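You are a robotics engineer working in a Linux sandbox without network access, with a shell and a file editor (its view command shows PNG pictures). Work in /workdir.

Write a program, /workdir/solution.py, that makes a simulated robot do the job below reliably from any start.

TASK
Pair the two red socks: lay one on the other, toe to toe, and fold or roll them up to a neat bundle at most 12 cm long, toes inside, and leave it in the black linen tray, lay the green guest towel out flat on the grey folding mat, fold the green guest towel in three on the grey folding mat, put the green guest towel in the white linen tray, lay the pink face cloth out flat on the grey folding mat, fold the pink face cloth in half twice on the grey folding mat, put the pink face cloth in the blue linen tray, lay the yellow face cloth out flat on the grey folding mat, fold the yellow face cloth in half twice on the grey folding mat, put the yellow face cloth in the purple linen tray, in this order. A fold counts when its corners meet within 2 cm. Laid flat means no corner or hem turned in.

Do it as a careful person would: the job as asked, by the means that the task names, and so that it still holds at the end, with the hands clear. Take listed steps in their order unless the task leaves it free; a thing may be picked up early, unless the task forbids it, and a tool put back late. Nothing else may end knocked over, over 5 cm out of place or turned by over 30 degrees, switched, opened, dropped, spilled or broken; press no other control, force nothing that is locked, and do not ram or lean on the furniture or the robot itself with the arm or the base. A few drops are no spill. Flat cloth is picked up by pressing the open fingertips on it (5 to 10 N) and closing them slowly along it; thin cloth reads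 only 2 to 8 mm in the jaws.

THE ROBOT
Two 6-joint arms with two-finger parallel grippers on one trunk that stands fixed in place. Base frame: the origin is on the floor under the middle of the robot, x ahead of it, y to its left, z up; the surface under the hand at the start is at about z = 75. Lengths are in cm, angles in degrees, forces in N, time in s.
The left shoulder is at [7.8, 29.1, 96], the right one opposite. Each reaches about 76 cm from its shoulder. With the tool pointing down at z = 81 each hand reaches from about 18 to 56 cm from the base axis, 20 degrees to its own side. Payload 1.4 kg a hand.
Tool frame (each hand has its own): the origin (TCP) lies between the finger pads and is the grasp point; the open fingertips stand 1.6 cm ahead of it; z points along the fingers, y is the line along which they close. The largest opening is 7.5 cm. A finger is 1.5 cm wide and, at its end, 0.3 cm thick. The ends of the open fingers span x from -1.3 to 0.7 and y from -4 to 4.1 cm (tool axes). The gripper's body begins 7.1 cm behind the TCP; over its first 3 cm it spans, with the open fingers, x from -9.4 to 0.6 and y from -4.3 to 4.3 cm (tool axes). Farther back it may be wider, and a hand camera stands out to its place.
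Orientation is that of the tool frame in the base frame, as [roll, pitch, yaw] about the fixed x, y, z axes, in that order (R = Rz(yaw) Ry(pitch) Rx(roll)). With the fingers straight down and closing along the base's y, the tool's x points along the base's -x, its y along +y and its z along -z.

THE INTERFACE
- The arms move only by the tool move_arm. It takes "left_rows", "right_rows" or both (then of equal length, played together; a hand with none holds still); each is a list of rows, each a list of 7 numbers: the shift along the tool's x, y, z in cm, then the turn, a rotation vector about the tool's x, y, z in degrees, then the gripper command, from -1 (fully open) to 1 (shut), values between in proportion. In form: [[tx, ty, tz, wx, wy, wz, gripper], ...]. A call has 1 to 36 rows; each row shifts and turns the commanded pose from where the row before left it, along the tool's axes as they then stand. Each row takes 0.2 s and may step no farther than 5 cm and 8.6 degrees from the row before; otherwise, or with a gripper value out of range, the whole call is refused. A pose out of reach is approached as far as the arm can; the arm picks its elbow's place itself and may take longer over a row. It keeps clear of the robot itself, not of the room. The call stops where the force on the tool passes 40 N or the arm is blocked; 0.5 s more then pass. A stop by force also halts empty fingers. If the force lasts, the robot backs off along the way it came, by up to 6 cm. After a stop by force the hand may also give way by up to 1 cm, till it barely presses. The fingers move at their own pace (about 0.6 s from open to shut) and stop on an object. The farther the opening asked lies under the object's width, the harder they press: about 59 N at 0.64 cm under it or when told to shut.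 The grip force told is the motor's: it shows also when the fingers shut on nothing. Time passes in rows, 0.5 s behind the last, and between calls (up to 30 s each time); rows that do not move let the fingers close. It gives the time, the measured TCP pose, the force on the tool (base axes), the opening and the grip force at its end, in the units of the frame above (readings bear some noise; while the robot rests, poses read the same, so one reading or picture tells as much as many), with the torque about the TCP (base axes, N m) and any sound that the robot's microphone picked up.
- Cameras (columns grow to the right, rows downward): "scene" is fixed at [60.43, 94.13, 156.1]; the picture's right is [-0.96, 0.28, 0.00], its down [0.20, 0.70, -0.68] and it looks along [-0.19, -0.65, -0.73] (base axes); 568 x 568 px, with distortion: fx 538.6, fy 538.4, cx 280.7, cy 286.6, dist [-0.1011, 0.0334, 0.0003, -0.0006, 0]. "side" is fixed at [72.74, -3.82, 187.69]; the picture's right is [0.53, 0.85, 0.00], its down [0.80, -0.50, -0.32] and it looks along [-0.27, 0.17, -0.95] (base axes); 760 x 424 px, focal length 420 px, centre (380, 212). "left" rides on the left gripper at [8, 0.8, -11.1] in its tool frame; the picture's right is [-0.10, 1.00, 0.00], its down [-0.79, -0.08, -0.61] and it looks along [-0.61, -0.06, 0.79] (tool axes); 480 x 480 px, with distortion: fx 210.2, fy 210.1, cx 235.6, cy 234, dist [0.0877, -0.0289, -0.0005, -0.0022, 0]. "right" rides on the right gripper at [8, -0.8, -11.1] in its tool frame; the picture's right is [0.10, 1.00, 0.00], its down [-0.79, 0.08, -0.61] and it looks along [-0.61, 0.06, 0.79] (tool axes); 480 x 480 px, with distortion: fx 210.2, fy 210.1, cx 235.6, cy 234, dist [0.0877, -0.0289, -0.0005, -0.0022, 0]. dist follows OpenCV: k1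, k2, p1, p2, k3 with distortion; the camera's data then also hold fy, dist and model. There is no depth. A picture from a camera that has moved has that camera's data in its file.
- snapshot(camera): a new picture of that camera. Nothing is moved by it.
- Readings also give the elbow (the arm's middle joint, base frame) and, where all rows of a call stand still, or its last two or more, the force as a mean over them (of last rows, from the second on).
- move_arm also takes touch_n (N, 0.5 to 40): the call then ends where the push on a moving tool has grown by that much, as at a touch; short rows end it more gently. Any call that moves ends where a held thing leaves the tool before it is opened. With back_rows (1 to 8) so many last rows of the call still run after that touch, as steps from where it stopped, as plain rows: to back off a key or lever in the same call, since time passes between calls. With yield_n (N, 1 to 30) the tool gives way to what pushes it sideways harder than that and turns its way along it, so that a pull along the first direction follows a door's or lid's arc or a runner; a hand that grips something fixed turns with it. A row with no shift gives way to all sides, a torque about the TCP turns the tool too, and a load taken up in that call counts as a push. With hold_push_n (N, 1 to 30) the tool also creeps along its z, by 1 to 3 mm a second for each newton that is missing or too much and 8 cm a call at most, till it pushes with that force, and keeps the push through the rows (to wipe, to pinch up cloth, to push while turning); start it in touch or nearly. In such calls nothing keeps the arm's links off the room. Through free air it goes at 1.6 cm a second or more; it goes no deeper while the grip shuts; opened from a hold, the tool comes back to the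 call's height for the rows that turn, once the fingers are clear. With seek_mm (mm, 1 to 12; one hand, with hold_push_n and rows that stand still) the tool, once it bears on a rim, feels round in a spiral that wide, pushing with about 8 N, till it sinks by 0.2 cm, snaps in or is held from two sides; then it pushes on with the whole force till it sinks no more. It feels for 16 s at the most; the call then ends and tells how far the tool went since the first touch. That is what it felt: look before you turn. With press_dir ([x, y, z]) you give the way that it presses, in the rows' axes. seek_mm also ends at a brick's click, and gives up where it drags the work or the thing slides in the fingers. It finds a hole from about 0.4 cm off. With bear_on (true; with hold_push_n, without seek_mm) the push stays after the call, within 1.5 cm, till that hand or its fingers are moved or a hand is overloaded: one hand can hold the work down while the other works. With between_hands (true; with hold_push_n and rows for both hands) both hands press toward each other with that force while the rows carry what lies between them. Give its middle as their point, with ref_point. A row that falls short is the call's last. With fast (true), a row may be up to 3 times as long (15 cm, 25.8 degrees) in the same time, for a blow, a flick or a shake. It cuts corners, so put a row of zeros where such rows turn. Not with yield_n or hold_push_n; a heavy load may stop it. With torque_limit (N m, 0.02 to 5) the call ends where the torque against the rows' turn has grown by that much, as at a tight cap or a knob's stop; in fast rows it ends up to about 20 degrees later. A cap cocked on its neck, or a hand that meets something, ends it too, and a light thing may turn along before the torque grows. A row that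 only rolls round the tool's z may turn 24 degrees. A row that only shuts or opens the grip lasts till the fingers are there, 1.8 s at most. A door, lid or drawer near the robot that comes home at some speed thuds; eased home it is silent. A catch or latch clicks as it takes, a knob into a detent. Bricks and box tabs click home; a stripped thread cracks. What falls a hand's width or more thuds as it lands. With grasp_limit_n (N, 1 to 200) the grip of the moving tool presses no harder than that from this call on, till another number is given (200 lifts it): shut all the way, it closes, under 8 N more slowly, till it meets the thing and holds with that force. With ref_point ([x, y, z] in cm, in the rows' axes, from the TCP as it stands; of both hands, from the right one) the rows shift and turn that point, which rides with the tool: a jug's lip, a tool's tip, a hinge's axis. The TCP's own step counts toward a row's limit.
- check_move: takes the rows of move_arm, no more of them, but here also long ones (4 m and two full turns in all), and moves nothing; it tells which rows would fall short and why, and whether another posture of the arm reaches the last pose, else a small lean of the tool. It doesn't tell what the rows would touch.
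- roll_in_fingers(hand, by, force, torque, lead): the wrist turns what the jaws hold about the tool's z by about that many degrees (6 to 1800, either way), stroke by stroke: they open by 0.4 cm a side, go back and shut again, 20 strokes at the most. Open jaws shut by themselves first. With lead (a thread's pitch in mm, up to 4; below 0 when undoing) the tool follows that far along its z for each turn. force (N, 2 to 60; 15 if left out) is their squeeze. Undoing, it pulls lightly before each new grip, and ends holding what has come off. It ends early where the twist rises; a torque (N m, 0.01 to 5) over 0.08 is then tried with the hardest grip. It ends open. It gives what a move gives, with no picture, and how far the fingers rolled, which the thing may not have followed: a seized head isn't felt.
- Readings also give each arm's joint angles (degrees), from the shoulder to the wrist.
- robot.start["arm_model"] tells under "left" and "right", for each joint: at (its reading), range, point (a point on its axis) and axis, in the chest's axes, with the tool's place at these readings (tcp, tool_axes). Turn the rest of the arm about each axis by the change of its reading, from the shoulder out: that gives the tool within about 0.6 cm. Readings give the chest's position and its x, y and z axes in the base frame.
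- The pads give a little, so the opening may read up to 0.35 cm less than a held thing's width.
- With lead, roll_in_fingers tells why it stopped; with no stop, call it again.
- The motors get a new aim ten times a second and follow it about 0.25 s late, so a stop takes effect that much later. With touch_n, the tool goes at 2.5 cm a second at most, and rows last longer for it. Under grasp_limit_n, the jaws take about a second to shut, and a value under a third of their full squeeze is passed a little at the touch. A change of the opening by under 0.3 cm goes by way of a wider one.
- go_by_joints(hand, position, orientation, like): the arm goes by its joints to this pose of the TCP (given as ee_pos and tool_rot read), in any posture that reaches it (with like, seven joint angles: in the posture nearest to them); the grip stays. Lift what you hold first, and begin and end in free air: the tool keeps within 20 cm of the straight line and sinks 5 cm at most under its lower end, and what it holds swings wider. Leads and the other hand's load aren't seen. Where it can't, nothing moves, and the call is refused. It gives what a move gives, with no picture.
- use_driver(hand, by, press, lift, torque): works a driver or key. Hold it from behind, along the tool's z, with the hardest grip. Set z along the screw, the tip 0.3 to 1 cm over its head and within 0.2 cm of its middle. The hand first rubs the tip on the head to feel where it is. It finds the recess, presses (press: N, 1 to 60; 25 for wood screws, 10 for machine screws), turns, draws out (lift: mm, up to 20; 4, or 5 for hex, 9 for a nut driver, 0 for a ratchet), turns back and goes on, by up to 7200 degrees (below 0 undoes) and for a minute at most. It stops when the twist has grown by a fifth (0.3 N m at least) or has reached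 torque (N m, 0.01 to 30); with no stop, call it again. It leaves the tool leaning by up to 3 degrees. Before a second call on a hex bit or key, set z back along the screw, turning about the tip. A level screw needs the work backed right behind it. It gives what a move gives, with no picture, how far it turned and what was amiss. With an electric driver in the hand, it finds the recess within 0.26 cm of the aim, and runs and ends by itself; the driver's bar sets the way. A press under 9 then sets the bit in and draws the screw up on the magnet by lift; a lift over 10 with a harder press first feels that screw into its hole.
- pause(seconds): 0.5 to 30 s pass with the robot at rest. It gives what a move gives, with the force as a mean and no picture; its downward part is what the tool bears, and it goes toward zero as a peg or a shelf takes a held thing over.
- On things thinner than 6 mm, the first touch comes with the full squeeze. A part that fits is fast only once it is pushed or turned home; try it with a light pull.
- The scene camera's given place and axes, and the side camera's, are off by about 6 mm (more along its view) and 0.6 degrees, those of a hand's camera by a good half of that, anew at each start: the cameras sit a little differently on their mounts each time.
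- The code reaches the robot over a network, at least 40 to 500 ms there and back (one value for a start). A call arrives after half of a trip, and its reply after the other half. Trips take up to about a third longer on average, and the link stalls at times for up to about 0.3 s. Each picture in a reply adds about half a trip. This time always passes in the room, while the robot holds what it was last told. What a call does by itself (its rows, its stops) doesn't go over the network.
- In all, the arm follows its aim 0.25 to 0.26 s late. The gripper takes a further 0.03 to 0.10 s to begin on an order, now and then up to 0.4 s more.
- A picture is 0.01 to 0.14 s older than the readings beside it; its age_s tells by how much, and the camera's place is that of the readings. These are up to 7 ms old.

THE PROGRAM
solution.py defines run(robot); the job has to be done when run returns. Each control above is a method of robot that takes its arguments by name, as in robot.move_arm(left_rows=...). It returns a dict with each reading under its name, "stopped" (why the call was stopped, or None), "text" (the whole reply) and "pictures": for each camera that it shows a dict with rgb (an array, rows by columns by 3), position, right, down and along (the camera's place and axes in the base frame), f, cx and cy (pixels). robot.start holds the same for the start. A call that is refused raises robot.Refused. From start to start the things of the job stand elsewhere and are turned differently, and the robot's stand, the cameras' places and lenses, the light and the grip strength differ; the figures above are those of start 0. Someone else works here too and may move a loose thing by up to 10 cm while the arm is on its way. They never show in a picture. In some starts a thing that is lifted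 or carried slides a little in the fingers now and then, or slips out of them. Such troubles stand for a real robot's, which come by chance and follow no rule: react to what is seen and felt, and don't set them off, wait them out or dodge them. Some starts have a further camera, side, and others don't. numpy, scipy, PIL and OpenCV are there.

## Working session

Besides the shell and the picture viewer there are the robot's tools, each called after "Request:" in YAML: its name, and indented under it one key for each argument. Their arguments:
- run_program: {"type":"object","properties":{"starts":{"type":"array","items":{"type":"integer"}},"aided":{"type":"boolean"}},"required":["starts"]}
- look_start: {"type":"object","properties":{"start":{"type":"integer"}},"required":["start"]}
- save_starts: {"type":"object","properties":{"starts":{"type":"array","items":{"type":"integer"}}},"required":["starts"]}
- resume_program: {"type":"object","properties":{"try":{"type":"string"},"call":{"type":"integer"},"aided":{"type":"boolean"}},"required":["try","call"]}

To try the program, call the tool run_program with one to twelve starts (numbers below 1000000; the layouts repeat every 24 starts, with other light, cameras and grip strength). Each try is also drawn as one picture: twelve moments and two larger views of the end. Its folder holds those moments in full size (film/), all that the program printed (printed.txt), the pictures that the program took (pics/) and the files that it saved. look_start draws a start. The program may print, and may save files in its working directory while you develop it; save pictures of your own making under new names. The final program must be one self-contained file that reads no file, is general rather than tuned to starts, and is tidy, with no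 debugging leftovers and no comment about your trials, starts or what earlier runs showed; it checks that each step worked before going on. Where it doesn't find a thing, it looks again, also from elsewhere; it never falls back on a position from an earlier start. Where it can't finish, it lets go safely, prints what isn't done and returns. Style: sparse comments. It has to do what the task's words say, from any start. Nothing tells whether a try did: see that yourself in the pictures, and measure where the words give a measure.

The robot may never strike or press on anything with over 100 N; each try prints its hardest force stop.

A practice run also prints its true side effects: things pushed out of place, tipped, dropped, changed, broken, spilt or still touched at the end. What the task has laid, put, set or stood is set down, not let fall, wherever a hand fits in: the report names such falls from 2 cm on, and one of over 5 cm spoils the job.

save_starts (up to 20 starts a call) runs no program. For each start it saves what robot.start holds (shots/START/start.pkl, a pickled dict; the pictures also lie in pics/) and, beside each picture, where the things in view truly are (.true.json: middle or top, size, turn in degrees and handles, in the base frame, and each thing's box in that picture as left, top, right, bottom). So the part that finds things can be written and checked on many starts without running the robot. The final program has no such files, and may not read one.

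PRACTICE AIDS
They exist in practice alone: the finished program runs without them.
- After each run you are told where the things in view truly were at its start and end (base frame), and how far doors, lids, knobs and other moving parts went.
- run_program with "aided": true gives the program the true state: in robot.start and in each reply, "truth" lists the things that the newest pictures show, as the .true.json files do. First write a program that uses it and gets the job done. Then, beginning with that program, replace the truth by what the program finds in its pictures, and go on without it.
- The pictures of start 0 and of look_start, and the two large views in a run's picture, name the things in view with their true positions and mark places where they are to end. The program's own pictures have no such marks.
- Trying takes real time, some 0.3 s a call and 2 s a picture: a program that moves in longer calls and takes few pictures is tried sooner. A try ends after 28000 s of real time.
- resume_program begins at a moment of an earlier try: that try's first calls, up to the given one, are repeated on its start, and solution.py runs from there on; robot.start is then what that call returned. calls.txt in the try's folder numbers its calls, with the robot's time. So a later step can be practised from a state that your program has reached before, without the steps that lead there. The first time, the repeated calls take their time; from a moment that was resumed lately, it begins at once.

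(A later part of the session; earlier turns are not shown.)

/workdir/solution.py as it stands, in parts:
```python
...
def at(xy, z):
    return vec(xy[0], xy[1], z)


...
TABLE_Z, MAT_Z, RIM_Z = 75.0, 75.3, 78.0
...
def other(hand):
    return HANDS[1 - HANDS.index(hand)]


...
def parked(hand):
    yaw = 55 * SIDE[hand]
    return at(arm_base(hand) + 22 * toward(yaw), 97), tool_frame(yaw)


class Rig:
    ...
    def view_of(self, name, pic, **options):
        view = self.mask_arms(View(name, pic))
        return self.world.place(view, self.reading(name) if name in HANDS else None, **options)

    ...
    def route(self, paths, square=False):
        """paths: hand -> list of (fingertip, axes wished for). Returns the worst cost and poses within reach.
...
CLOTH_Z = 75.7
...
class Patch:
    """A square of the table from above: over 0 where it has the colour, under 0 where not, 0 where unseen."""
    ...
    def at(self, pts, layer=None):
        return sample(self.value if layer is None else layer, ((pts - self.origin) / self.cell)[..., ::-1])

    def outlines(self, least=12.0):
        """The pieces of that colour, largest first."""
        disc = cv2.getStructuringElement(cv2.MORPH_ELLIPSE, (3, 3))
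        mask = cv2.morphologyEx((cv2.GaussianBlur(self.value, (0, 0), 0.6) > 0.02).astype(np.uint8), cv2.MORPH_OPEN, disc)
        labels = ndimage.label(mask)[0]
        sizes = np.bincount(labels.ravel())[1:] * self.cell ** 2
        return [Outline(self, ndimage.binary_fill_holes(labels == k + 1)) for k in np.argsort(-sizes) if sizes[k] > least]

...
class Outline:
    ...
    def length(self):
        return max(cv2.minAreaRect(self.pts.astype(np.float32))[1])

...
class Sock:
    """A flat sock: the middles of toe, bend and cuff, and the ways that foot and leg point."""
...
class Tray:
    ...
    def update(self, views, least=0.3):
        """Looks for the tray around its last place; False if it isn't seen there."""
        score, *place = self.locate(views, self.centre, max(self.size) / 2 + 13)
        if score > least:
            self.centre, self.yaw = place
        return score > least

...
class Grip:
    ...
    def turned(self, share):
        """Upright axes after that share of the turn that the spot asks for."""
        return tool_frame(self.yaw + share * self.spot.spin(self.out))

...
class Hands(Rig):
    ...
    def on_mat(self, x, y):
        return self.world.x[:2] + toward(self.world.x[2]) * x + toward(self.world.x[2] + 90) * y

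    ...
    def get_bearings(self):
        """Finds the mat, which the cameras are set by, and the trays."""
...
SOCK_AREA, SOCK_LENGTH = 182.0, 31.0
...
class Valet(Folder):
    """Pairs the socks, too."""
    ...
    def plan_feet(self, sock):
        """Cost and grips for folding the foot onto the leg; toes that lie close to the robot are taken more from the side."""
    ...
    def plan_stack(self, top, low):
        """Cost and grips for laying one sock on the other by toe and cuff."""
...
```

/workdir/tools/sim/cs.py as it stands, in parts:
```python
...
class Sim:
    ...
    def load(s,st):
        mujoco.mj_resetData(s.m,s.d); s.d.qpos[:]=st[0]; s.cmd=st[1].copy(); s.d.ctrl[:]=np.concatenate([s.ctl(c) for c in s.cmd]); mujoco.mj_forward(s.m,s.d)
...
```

View /tmp/m227.png

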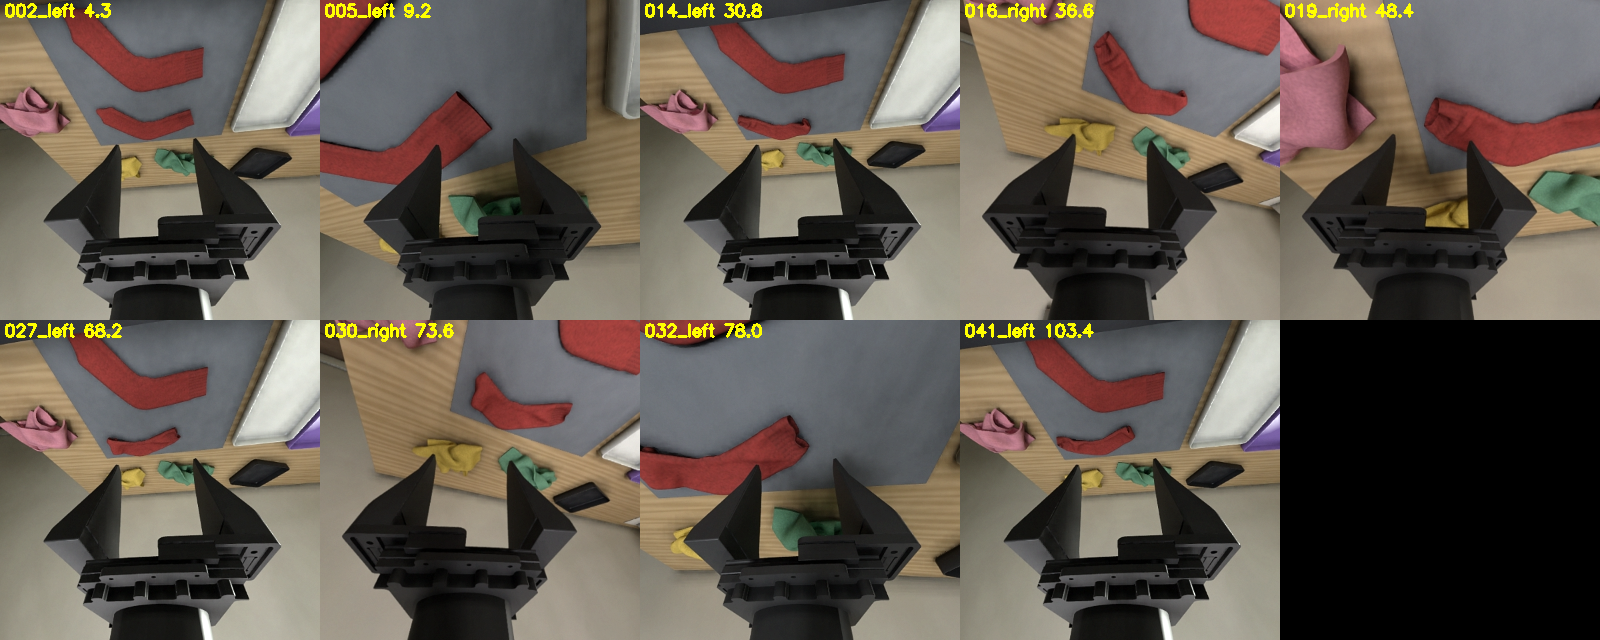

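View /tmp/m231.png

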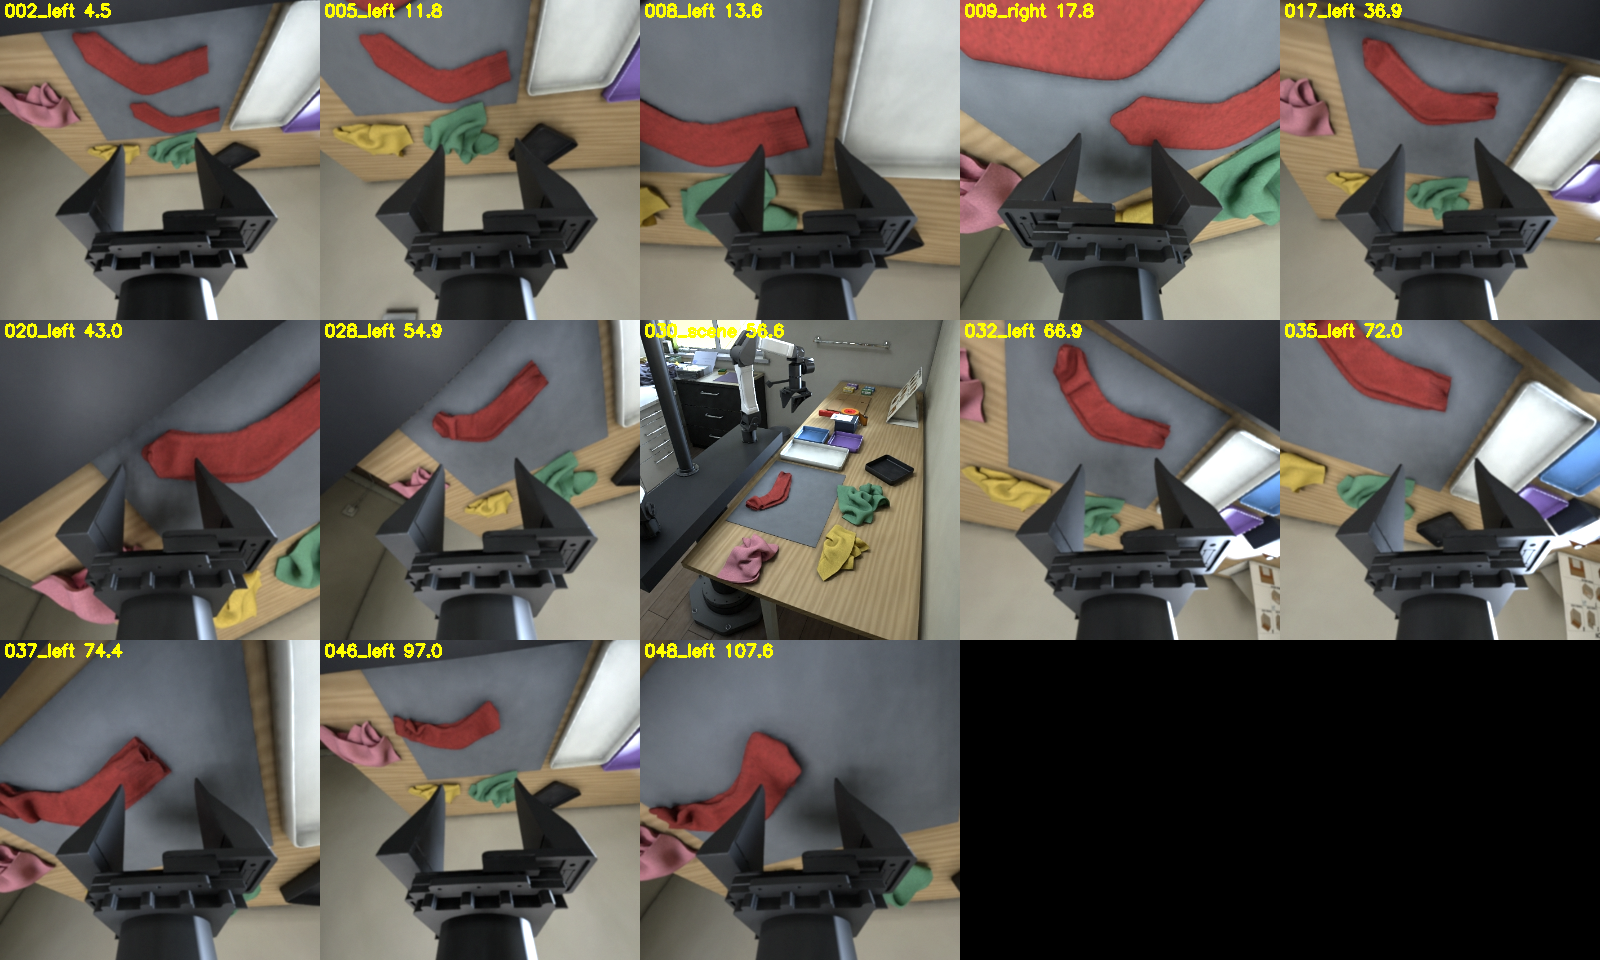

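View /tmp/m222.png

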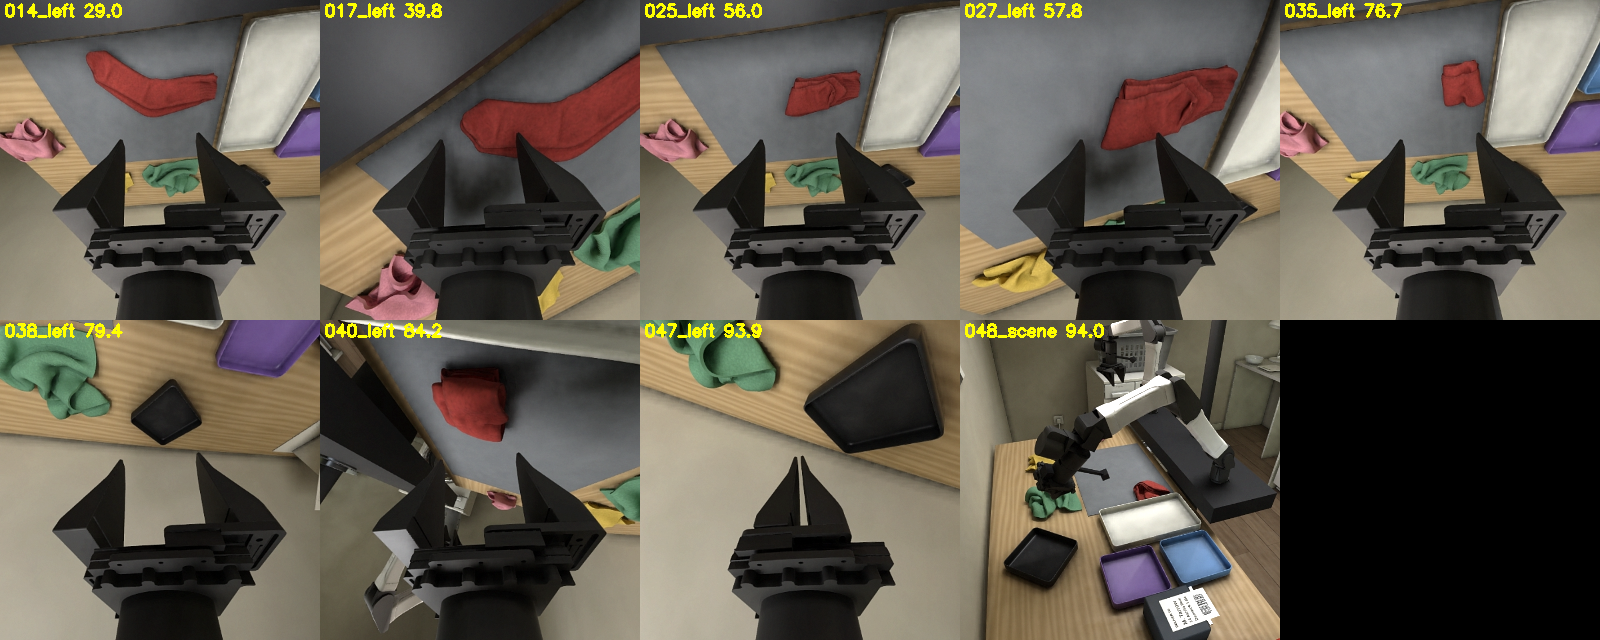

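View /tmp/m234.png

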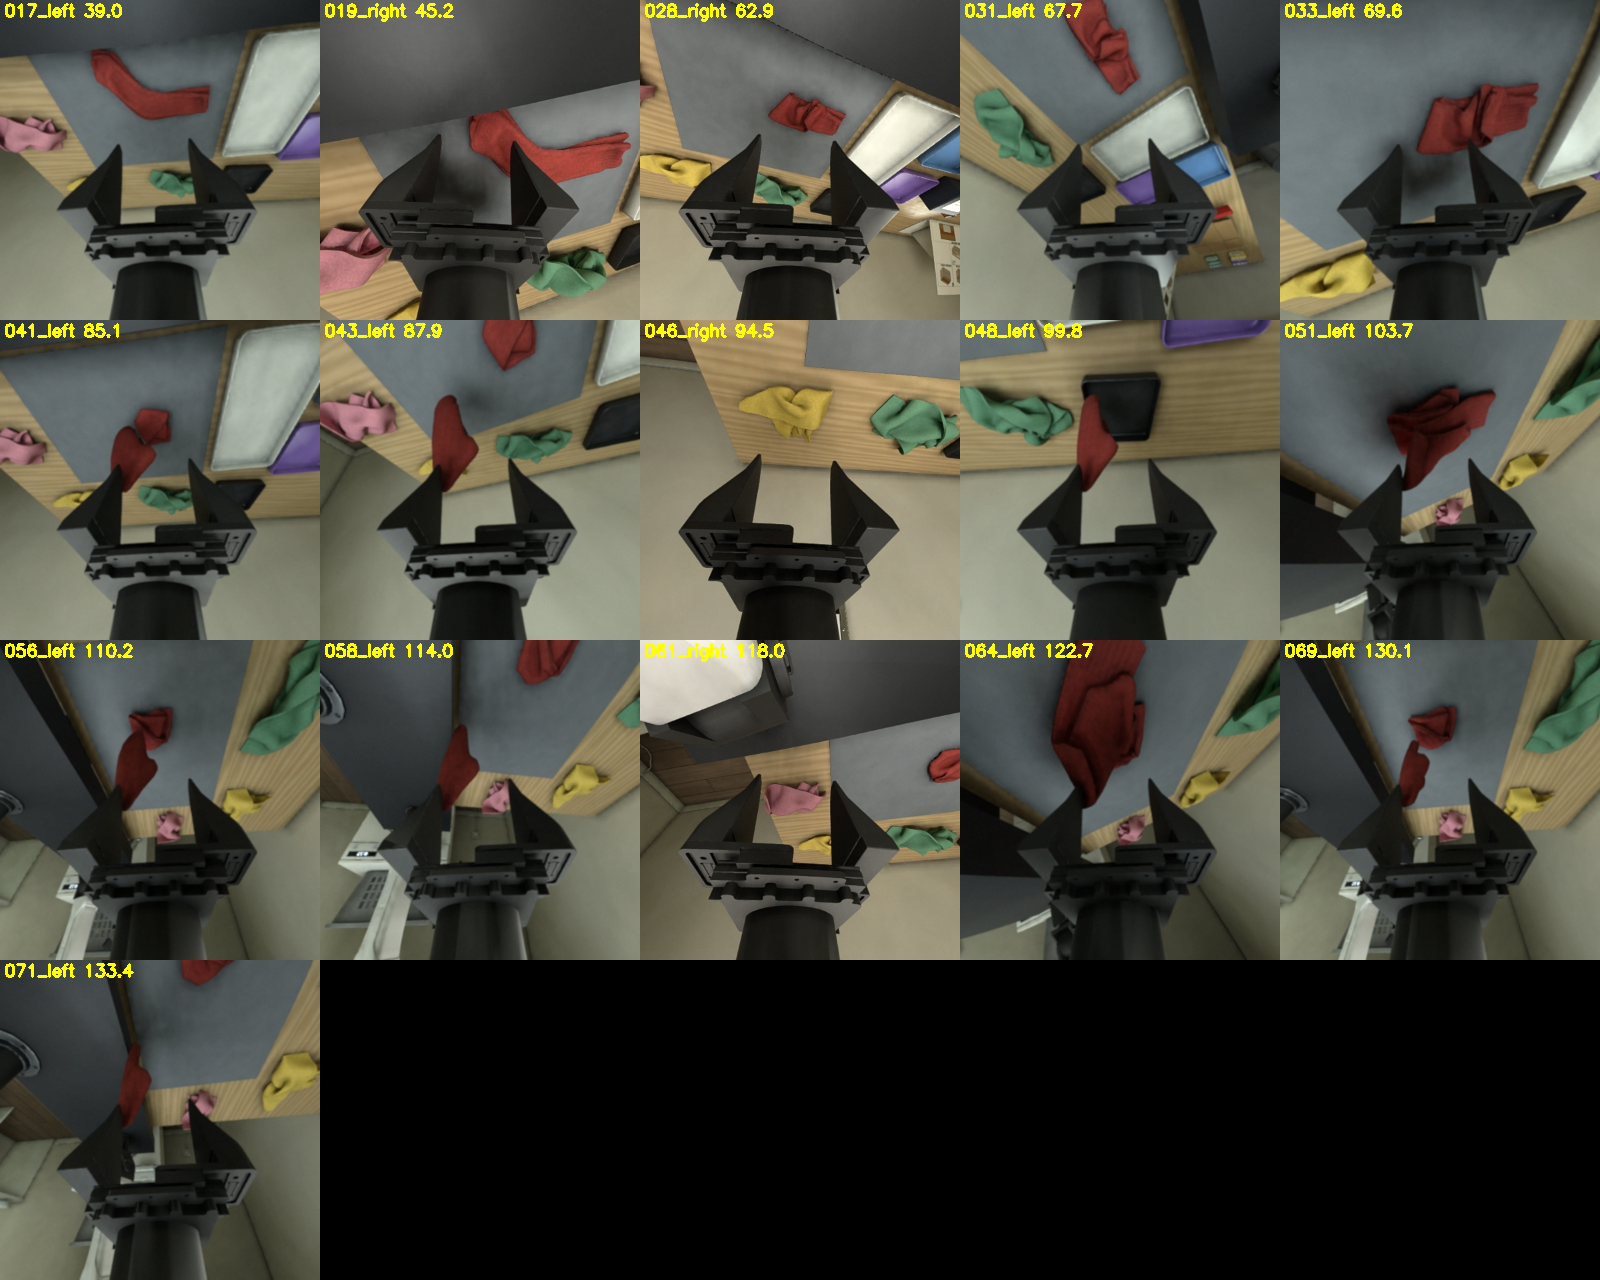

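Request:
save_starts:
  starts: [222,227,231]

```text
shots/222: start.pkl, pics/000_scene.true.json, pics/000_right.true.json, pics/000_left.true.json, pics/000_side.true.json
shots/227: start.pkl, pics/000_scene.true.json, pics/000_right.true.json, pics/000_left.true.json, pics/000_side.true.json
shots/231: start.pkl, pics/000_scene.true.json, pics/000_right.true.json, pics/000_left.true.json, pics/000_side.true.json
```

```bash
cd /workdir; export OMP_NUM_THREADS=1; cat runs/043_start227/pics/002_left.json | cut -c1-600; echo; grep -h "DONE pairing\|ABORT\|FAILED" runs/042_start*/say.txt | cut -c1-90; for s in 222 227 231; do ls runs/043_start$s/pics/*.png | xargs -n1 basename | tr '\n' ' ' | sed 's/.png//g'; echo; done
```

```text
{"position": [15.68, 7.73, 113.19], "right": [0.1237, 0.9922, -0.0134], "down": [0.6255, -0.0675, 0.7773], "along": [0.7703, -0.1046, -0.6291], "f": 210.2, "cx": 235.6, "cy": 234.0, "fy": 210.1, "dist": [0.0877, -0.0289, -0.0005, -0.0022, 0], "model": "radial", "age_s": 0.023}

[#45 94/1194] DONE pairing the red socks and leaving them in the black tray
[#40 91/1240] DONE pairing the red socks and leaving them in the black tray
[#563 1358/5706] ABORT  return self.play({h: [(*between(way[int(s)],way[int(s) + 1],s % 1)
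[#42 95/1092] DONE pairing the red socks and leaving them in the black tray
[#48 99/1177] DONE pairing the red socks and leaving them in the black tray
[#607 1412/5726] ABORT               ~~~~~~~~~~^^^^^^^^^^^^^^^^^^^^^^^
[#42 106/1239] DONE pairing the red socks and leaving them in the black tray
[#565 1502/5707] ABORT ,in pinch
[#40 84/1066] DONE pairing the red socks and leaving them in the black tray
[#42 89/1155] DONE pairing the red socks and leaving them in the black tray
[#40 85/1104] DONE pairing the red socks and leaving them in the black tray
[#42 94/1264] DONE pairing the red socks and leaving them in the black tray
[#547 1469/5702] ABORT               ~~~~~~~~~~^^^^^^^^^^^^^^^^^^^^^^^
[#42 101/1524] DONE pairing the red socks and leaving them in the black tray
[#501 1345/5701] ABORT  return self.play({h: [(*between(way[int(s)],way[int(s) + 1],s % 1)
[#141 291/5741] ABORT ",around)[:2]
[#117 299/2191] FAILED the red socks won't make a neat bundle
000_left 000_right 000_scene 000_side 002_left 005_left 006_right 014_left 017_left 025_left 027_left 035_left 038_left 040_left 047_left 048_scene 053_left 054_scene 056_left 059_scene 061_left 064_right 072_left 075_right 084_left 087_right 096_left 098_right 107_left 109_right 118_left 120_right 129_left 131_right 139_left 142_right 150_left 152_right 160_left 163_right 
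000_left 000_right 000_scene 000_side 002_left 005_left 014_left 016_right 019_right 027_left 030_right 032_left 041_left 043_right 046_right 054_left 057_right 059_right 067_left 070_right 077_left 080_left 082_right 090_left 093_right 100_left 103_right 110_left 113_right 120_left 122_right 130_left 132_right 
000_left 000_right 000_scene 000_side 002_left 005_left 008_left 009_right 017_left 020_left 028_left 030_scene 032_left 035_left 037_left 046_left 048_left 057_left 059_right 068_right 071_left 079_left 081_left 088_left 091_scene 093_left 095_left 103_left 105_right 113_left 115_left 122_left 124_left 131_left 134_left 141_left 143_left 150_left 152_left 
```

```bash
cd /workdir; export OMP_NUM_THREADS=1; cat > /tmp/so.py <<'EOF'
import sys,json,pickle,glob,os,numpy as np,cv2
G={}; exec(open(os.environ.get('SOL','/workdir/solution.py')).read(),G); globals().update({k:v for k,v in G.items() if not k.startswith('__')})
s=sys.argv[1]; d=pickle.load(open(f'/workdir/shots/{s}/start.pkl','rb'))
class Rb: start=d
V=Valet(Rb()); V.get_bearings()
def view(n):
    f=glob.glob(f'/workdir/runs/043_start{s}/pics/{n:03d}_*.json')[0]; h=f.split('_')[-1][:-5]; p=json.load(open(f)); p['rgb']=cv2.imread(f[:-4]+'png')[...,::-1]
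    p0=d['pictures'][h]; A0=np.array([p0[k] for k in('right','down','along')]).T; A=np.array([p[k] for k in('right','down','along')]).T
    u,_,vt=np.linalg.svd(A@A0.T); D=u@vt; R0=Rotation.from_euler('xyz',d[h+'_tool_rot'],degrees=True).as_matrix()
    V.now=dict(V.now); V.now[h+'_ee_pos']=np.array(p['position'])-D@(np.array(p0['position'])-d[h+'_ee_pos']); V.now[h+'_tool_rot']=Rotation.from_matrix(D@R0).as_euler('xyz',degrees=True)
    o=other(h); q,R=parked(o); V.now[o+'_ee_pos']=q; V.now[o+'_tool_rot']=Rotation.from_matrix(R).as_euler('xyz',degrees=True)
    return V.view_of(h,p,tips=n<3)
for group in sys.argv[2:]:
    vs=[view(int(n)) for n in group.split('+')]; found=Patch(vs,'red',V.on_mat(0,0),40,CLOTH_Z).outlines(); found=[o for o in found if o.area>0.25*found[0].area][:2]
    print(s,group); S=[]
    for o in found:
        k=Sock(o); S.append(k); print('   area %.2f len %.1f socklen %.1f hidden %d'%(o.area/SOCK_AREA,o.length(),k.length,len(o.hidden)),'toe',k.toe.round(1),'bend',k.bend.round(1),'cuff',k.cuff.round(1))
    if len(S)==2:
        for a,b in (S,S[::-1]):
            c,g,_,_=V.plan_stack(a,b); print('   stack',round(c,2),'ends',{h:x.ends.round(1) for h,x in g.items()},'route',V.route({h:[(at(x.ends,MAT_Z+1.2),x.turned(1))] for h,x in g.items()})[0].round(2))
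    elif S: print('   feet',V.plan_feet(S[0])[0])
EOF
(python3 /tmp/so.py 227 2 14+16 27+30 41+43 54+57 > /tmp/a.txt 2>&1 &); python3 /tmp/so.py 231 2+5 17 28 32+35 46 57 68 79 88; sleep 2; cat /tmp/a.txt
```

```text
231 2+5
   area 1.01 len 28.8 socklen 31.1 hidden 0 toe [36.7  3.6] bend [46.5 15.4] cuff [43.3 30.8]
   area 0.99 len 28.6 socklen 31.1 hidden 0 toe [20.8 -3.2] bend [30.7  8.6] cuff [27.4 23.9]
   stack 0.63 ends {'left': array([27.6, 22.8]), 'right': array([21.3, -2.5])} route 0.41
227 2
   area 1.02 len 28.8 socklen 31.2 hidden 0 toe [17.  -7.3] bend [28.6  3. ] cuff [27.5 18.6]
   area 1.00 len 28.6 socklen 31.0 hidden 0 toe [36.3 -9.8] bend [45.5  2.6] cuff [41.4 17.6]
Traceback (most recent call last):
  File "/tmp/so.py", line 20, in <module>
    c,g,_,_=V.plan_stack(a,b); print('   stack',round(c,2),'ends',{h:x.ends.round(1) for h,x in g.items()},'route',V.route({h:[(at(x.ends,MAT_Z+1.2),x.turned(1))] for h,x in g.items()})[0].round(2))
                                                                                                                   ^^^^^^^^^^^^^^^^^^^^^^^^^^^^^^^^^^^^^^^^^^^^^^^^^^^^^^^^^^^^^^^^^^^^^^^^^^^^^^^
AttributeError: 'float' object has no attribute 'round'
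Traceback (most recent call last):
  File "/tmp/so.py", line 20, in <module>
    c,g,_,_=V.plan_stack(a,b); print('   stack',round(c,2),'ends',{h:x.ends.round(1) for h,x in g.items()},'route',V.route({h:[(at(x.ends,MAT_Z+1.2),x.turned(1))] for h,x in g.items()})[0].round(2))
                                                                                                                   ^^^^^^^^^^^^^^^^^^^^^^^^^^^^^^^^^^^^^^^^^^^^^^^^^^^^^^^^^^^^^^^^^^^^^^^^^^^^^^^
AttributeError: 'float' object has no attribute 'round'
```

```bash
cd /workdir; export OMP_NUM_THREADS=1; sed -i 's/\[0\]\.round(2))/[0])/' /tmp/so.py
(python3 /tmp/so.py 227 2 14+16 27+30 41+43 54+57 > /tmp/a.txt 2>&1 &); python3 /tmp/so.py 231 2+5 17 28 32+35 46 57 68 79 88; sleep 2; cat /tmp/a.txt; python3 /tmp/so.py 222 2 35 53 56 61 72
```

```text
231 2+5
   area 1.01 len 28.8 socklen 31.1 hidden 0 toe [36.7  3.6] bend [46.5 15.4] cuff [43.3 30.8]
   area 0.99 len 28.6 socklen 31.1 hidden 0 toe [20.8 -3.2] bend [30.7  8.6] cuff [27.4 23.9]
   stack 0.63 ends {'left': array([27.6, 22.8]), 'right': array([21.3, -2.5])} route 0.4099850057789629
   stack 0.83 ends {'left': array([43.5, 29.8]), 'right': array([37.3,  4.3])} route 0.0
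231 17
   area 1.06 len 28.7 socklen 30.8 hidden 0 toe [20.9 -3.6] bend [30.   8.9] cuff [27.3 24.1]
   feet 0.47741301762888144
231 28
   area 0.97 len 26.3 socklen 27.9 hidden 0 toe [22.2 -1.2] bend [30.   9.1] cuff [27.5 23.9]
   feet 0.2628440924565524
231 32+35
   area 0.97 len 25.8 socklen 27.5 hidden 0 toe [22.2 -1.1] bend [29.9  9.1] cuff [27.5 23.7]
   feet 0.25513526966242733
231 46
   area 0.99 len 27.1 socklen 28.2 hidden 0 toe [30.6 -9.4] bend [35.3  4.2] cuff [30.2 17.1]
   feet 0.07346350354915468
231 57
   area 1.16 len 29.0 socklen 31.1 hidden 0 toe [ 28.9 -10.5] bend [36.1  2.3] cuff [30.9 17.9]
   feet 0.12362613788264695
231 68
   area 1.17 len 28.8 socklen 30.8 hidden 0 toe [ 28.7 -10.1] bend [35.9  2.7] cuff [30.7 18. ]
   feet 0.06722575760479223
231 79
   area 1.19 len 29.0 socklen 31.2 hidden 0 toe [ 28.7 -10.4] bend [36.   2.4] cuff [30.8 18. ]
   feet 0.06636284866654917
231 88
   area 1.19 len 28.9 socklen 31.2 hidden 0 toe [ 28.5 -10.4] bend [36.   2.3] cuff [30.8 17.9]
   feet 0.06611243646884693
227 2
   area 1.02 len 28.8 socklen 31.2 hidden 0 toe [17.  -7.3] bend [28.6  3. ] cuff [27.5 18.6]
   area 1.00 len 28.6 socklen 31.0 hidden 0 toe [36.3 -9.8] bend [45.5  2.6] cuff [41.4 17.6]
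   stack 16.68 ends {'left': array([41.6, 16.5]), 'right': array([36.8, -9.1])} route 0.0
   stack 14.53 ends {'left': array([27.6, 17.5]), 'right': array([17.7, -6.7])} route 13.629107277899124
227 14+16
   area 1.00 len 28.5 socklen 30.5 hidden 0 toe [17.8 -7.3] bend [28.6  3.2] cuff [27.6 18.6]
   area 0.86 len 24.9 socklen 26.9 hidden 0 toe [44.1 11.6] bend [47.2 -0.6] cuff [ 39.4 -12.7]
   stack 38.38 ends {'left': array([ 40. , -11.8]), 'right': array([44.3, 10.7])} route 3.8662615747701095
   stack 26.06 ends {'right': array([27.6, 17.5]), 'left': array([18.5, -6.7])} route 17.539642047052848
227 27+30
   area 1.01 len 28.7 socklen 30.8 hidden 0 toe [17.5 -7.3] bend [28.7  3.1] cuff [27.6 18.6]
   area 0.79 len 23.4 socklen 25.3 hidden 0 toe [ 42.4 -10.8] bend [46.3 -0.3] cuff [40.8 12.7]
   stack 14.57 ends {'left': array([41.2, 11.7]), 'right': array([ 42.7, -10. ])} route 0.0
   stack 3.04 ends {'left': array([27.7, 17.5]), 'right': array([18.1, -6.7])} route 1.8815853713516475
227 41+43
   area 1.01 len 28.6 socklen 30.7 hidden 0 toe [17.7 -7.3] bend [28.7  3.2] cuff [27.6 18.6]
   area 0.86 len 25.4 socklen 27.5 hidden 0 toe [38.7 12. ] bend [45.3 -0.1] cuff [ 40.6 -12.9]
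   stack 40.23 ends {'left': array([ 41. , -11.9]), 'right': array([39.1, 11.2])} route 4.167123401495784
   stack 36.82 ends {'right': array([27.6, 17.5]), 'left': array([18.4, -6.7])} route 27.88567702861046
227 54+57
   area 0.99 len 28.5 socklen 30.4 hidden 0 toe [18.1 -7.4] bend [28.7  3.2] cuff [27.6 18.6]
   area 0.75 len 22.9 socklen 23.8 hidden 0 toe [43.  -9.2] bend [45.6  2.3] cuff [41.2 13.5]
   stack 2.08 ends {'left': array([41.5, 12.5]), 'right': array([43.2, -8.3])} route 0.0
   stack 2.23 ends {'left': array([27.7, 17.5]), 'right': array([18.8, -6.7])} route 1.2207271049158308
222 2
   area 1.02 len 28.7 socklen 31.2 hidden 0 toe [20.1 -6.4] bend [30.6  5. ] cuff [28.  20.4]
   area 1.00 len 28.4 socklen 30.9 hidden 0 toe [37.6 -8.9] bend [46.7  3.6] cuff [42.6 18.5]
   stack 11.28 ends {'left': array([42.9, 17.4]), 'right': array([38.1, -8.2])} route 0.0
   stack 2.45 ends {'left': array([28.2, 19.3]), 'right': array([20.7, -5.7])} route 0.6880976424577613
222 35
   area 0.42 len 9.6 socklen 11.5 hidden 0 toe [25.5 12.9] bend [29.5 17.1] cuff [26.  12.6]
   feet 0.9522546074523269
222 53
222 56
   area 0.60 len 12.1 socklen 12.9 hidden 0 toe [31.7 15.5] bend [26.1 18.6] cuff [32.  16.1]
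   feet 0.5089579559008347
222 61
   area 0.59 len 12.0 socklen 12.9 hidden 0 toe [31.5 15.4] bend [25.9 18.6] cuff [31.9 16.2]
   feet 0.5061652544385432
222 72
   area 0.63 len 13.4 socklen 14.7 hidden 0 toe [30.2 11.6] bend [32.9  5.1] cuff [30.9 12.3]
   area 0.40 len 10.9 socklen 10.9 hidden 0 toe [27.4 -4.9] bend [29.8 -9.9] cuff [27.7 -4.9]
   stack 40.66 ends {'right': array([28.2, -5.9]), 'left': array([27.8, -5.7])} route 15.070494000262023
   stack 38.7 ends {'left': array([30.1, 13.1]), 'right': array([29.7, 12.4])} route 13.895490792501686
```

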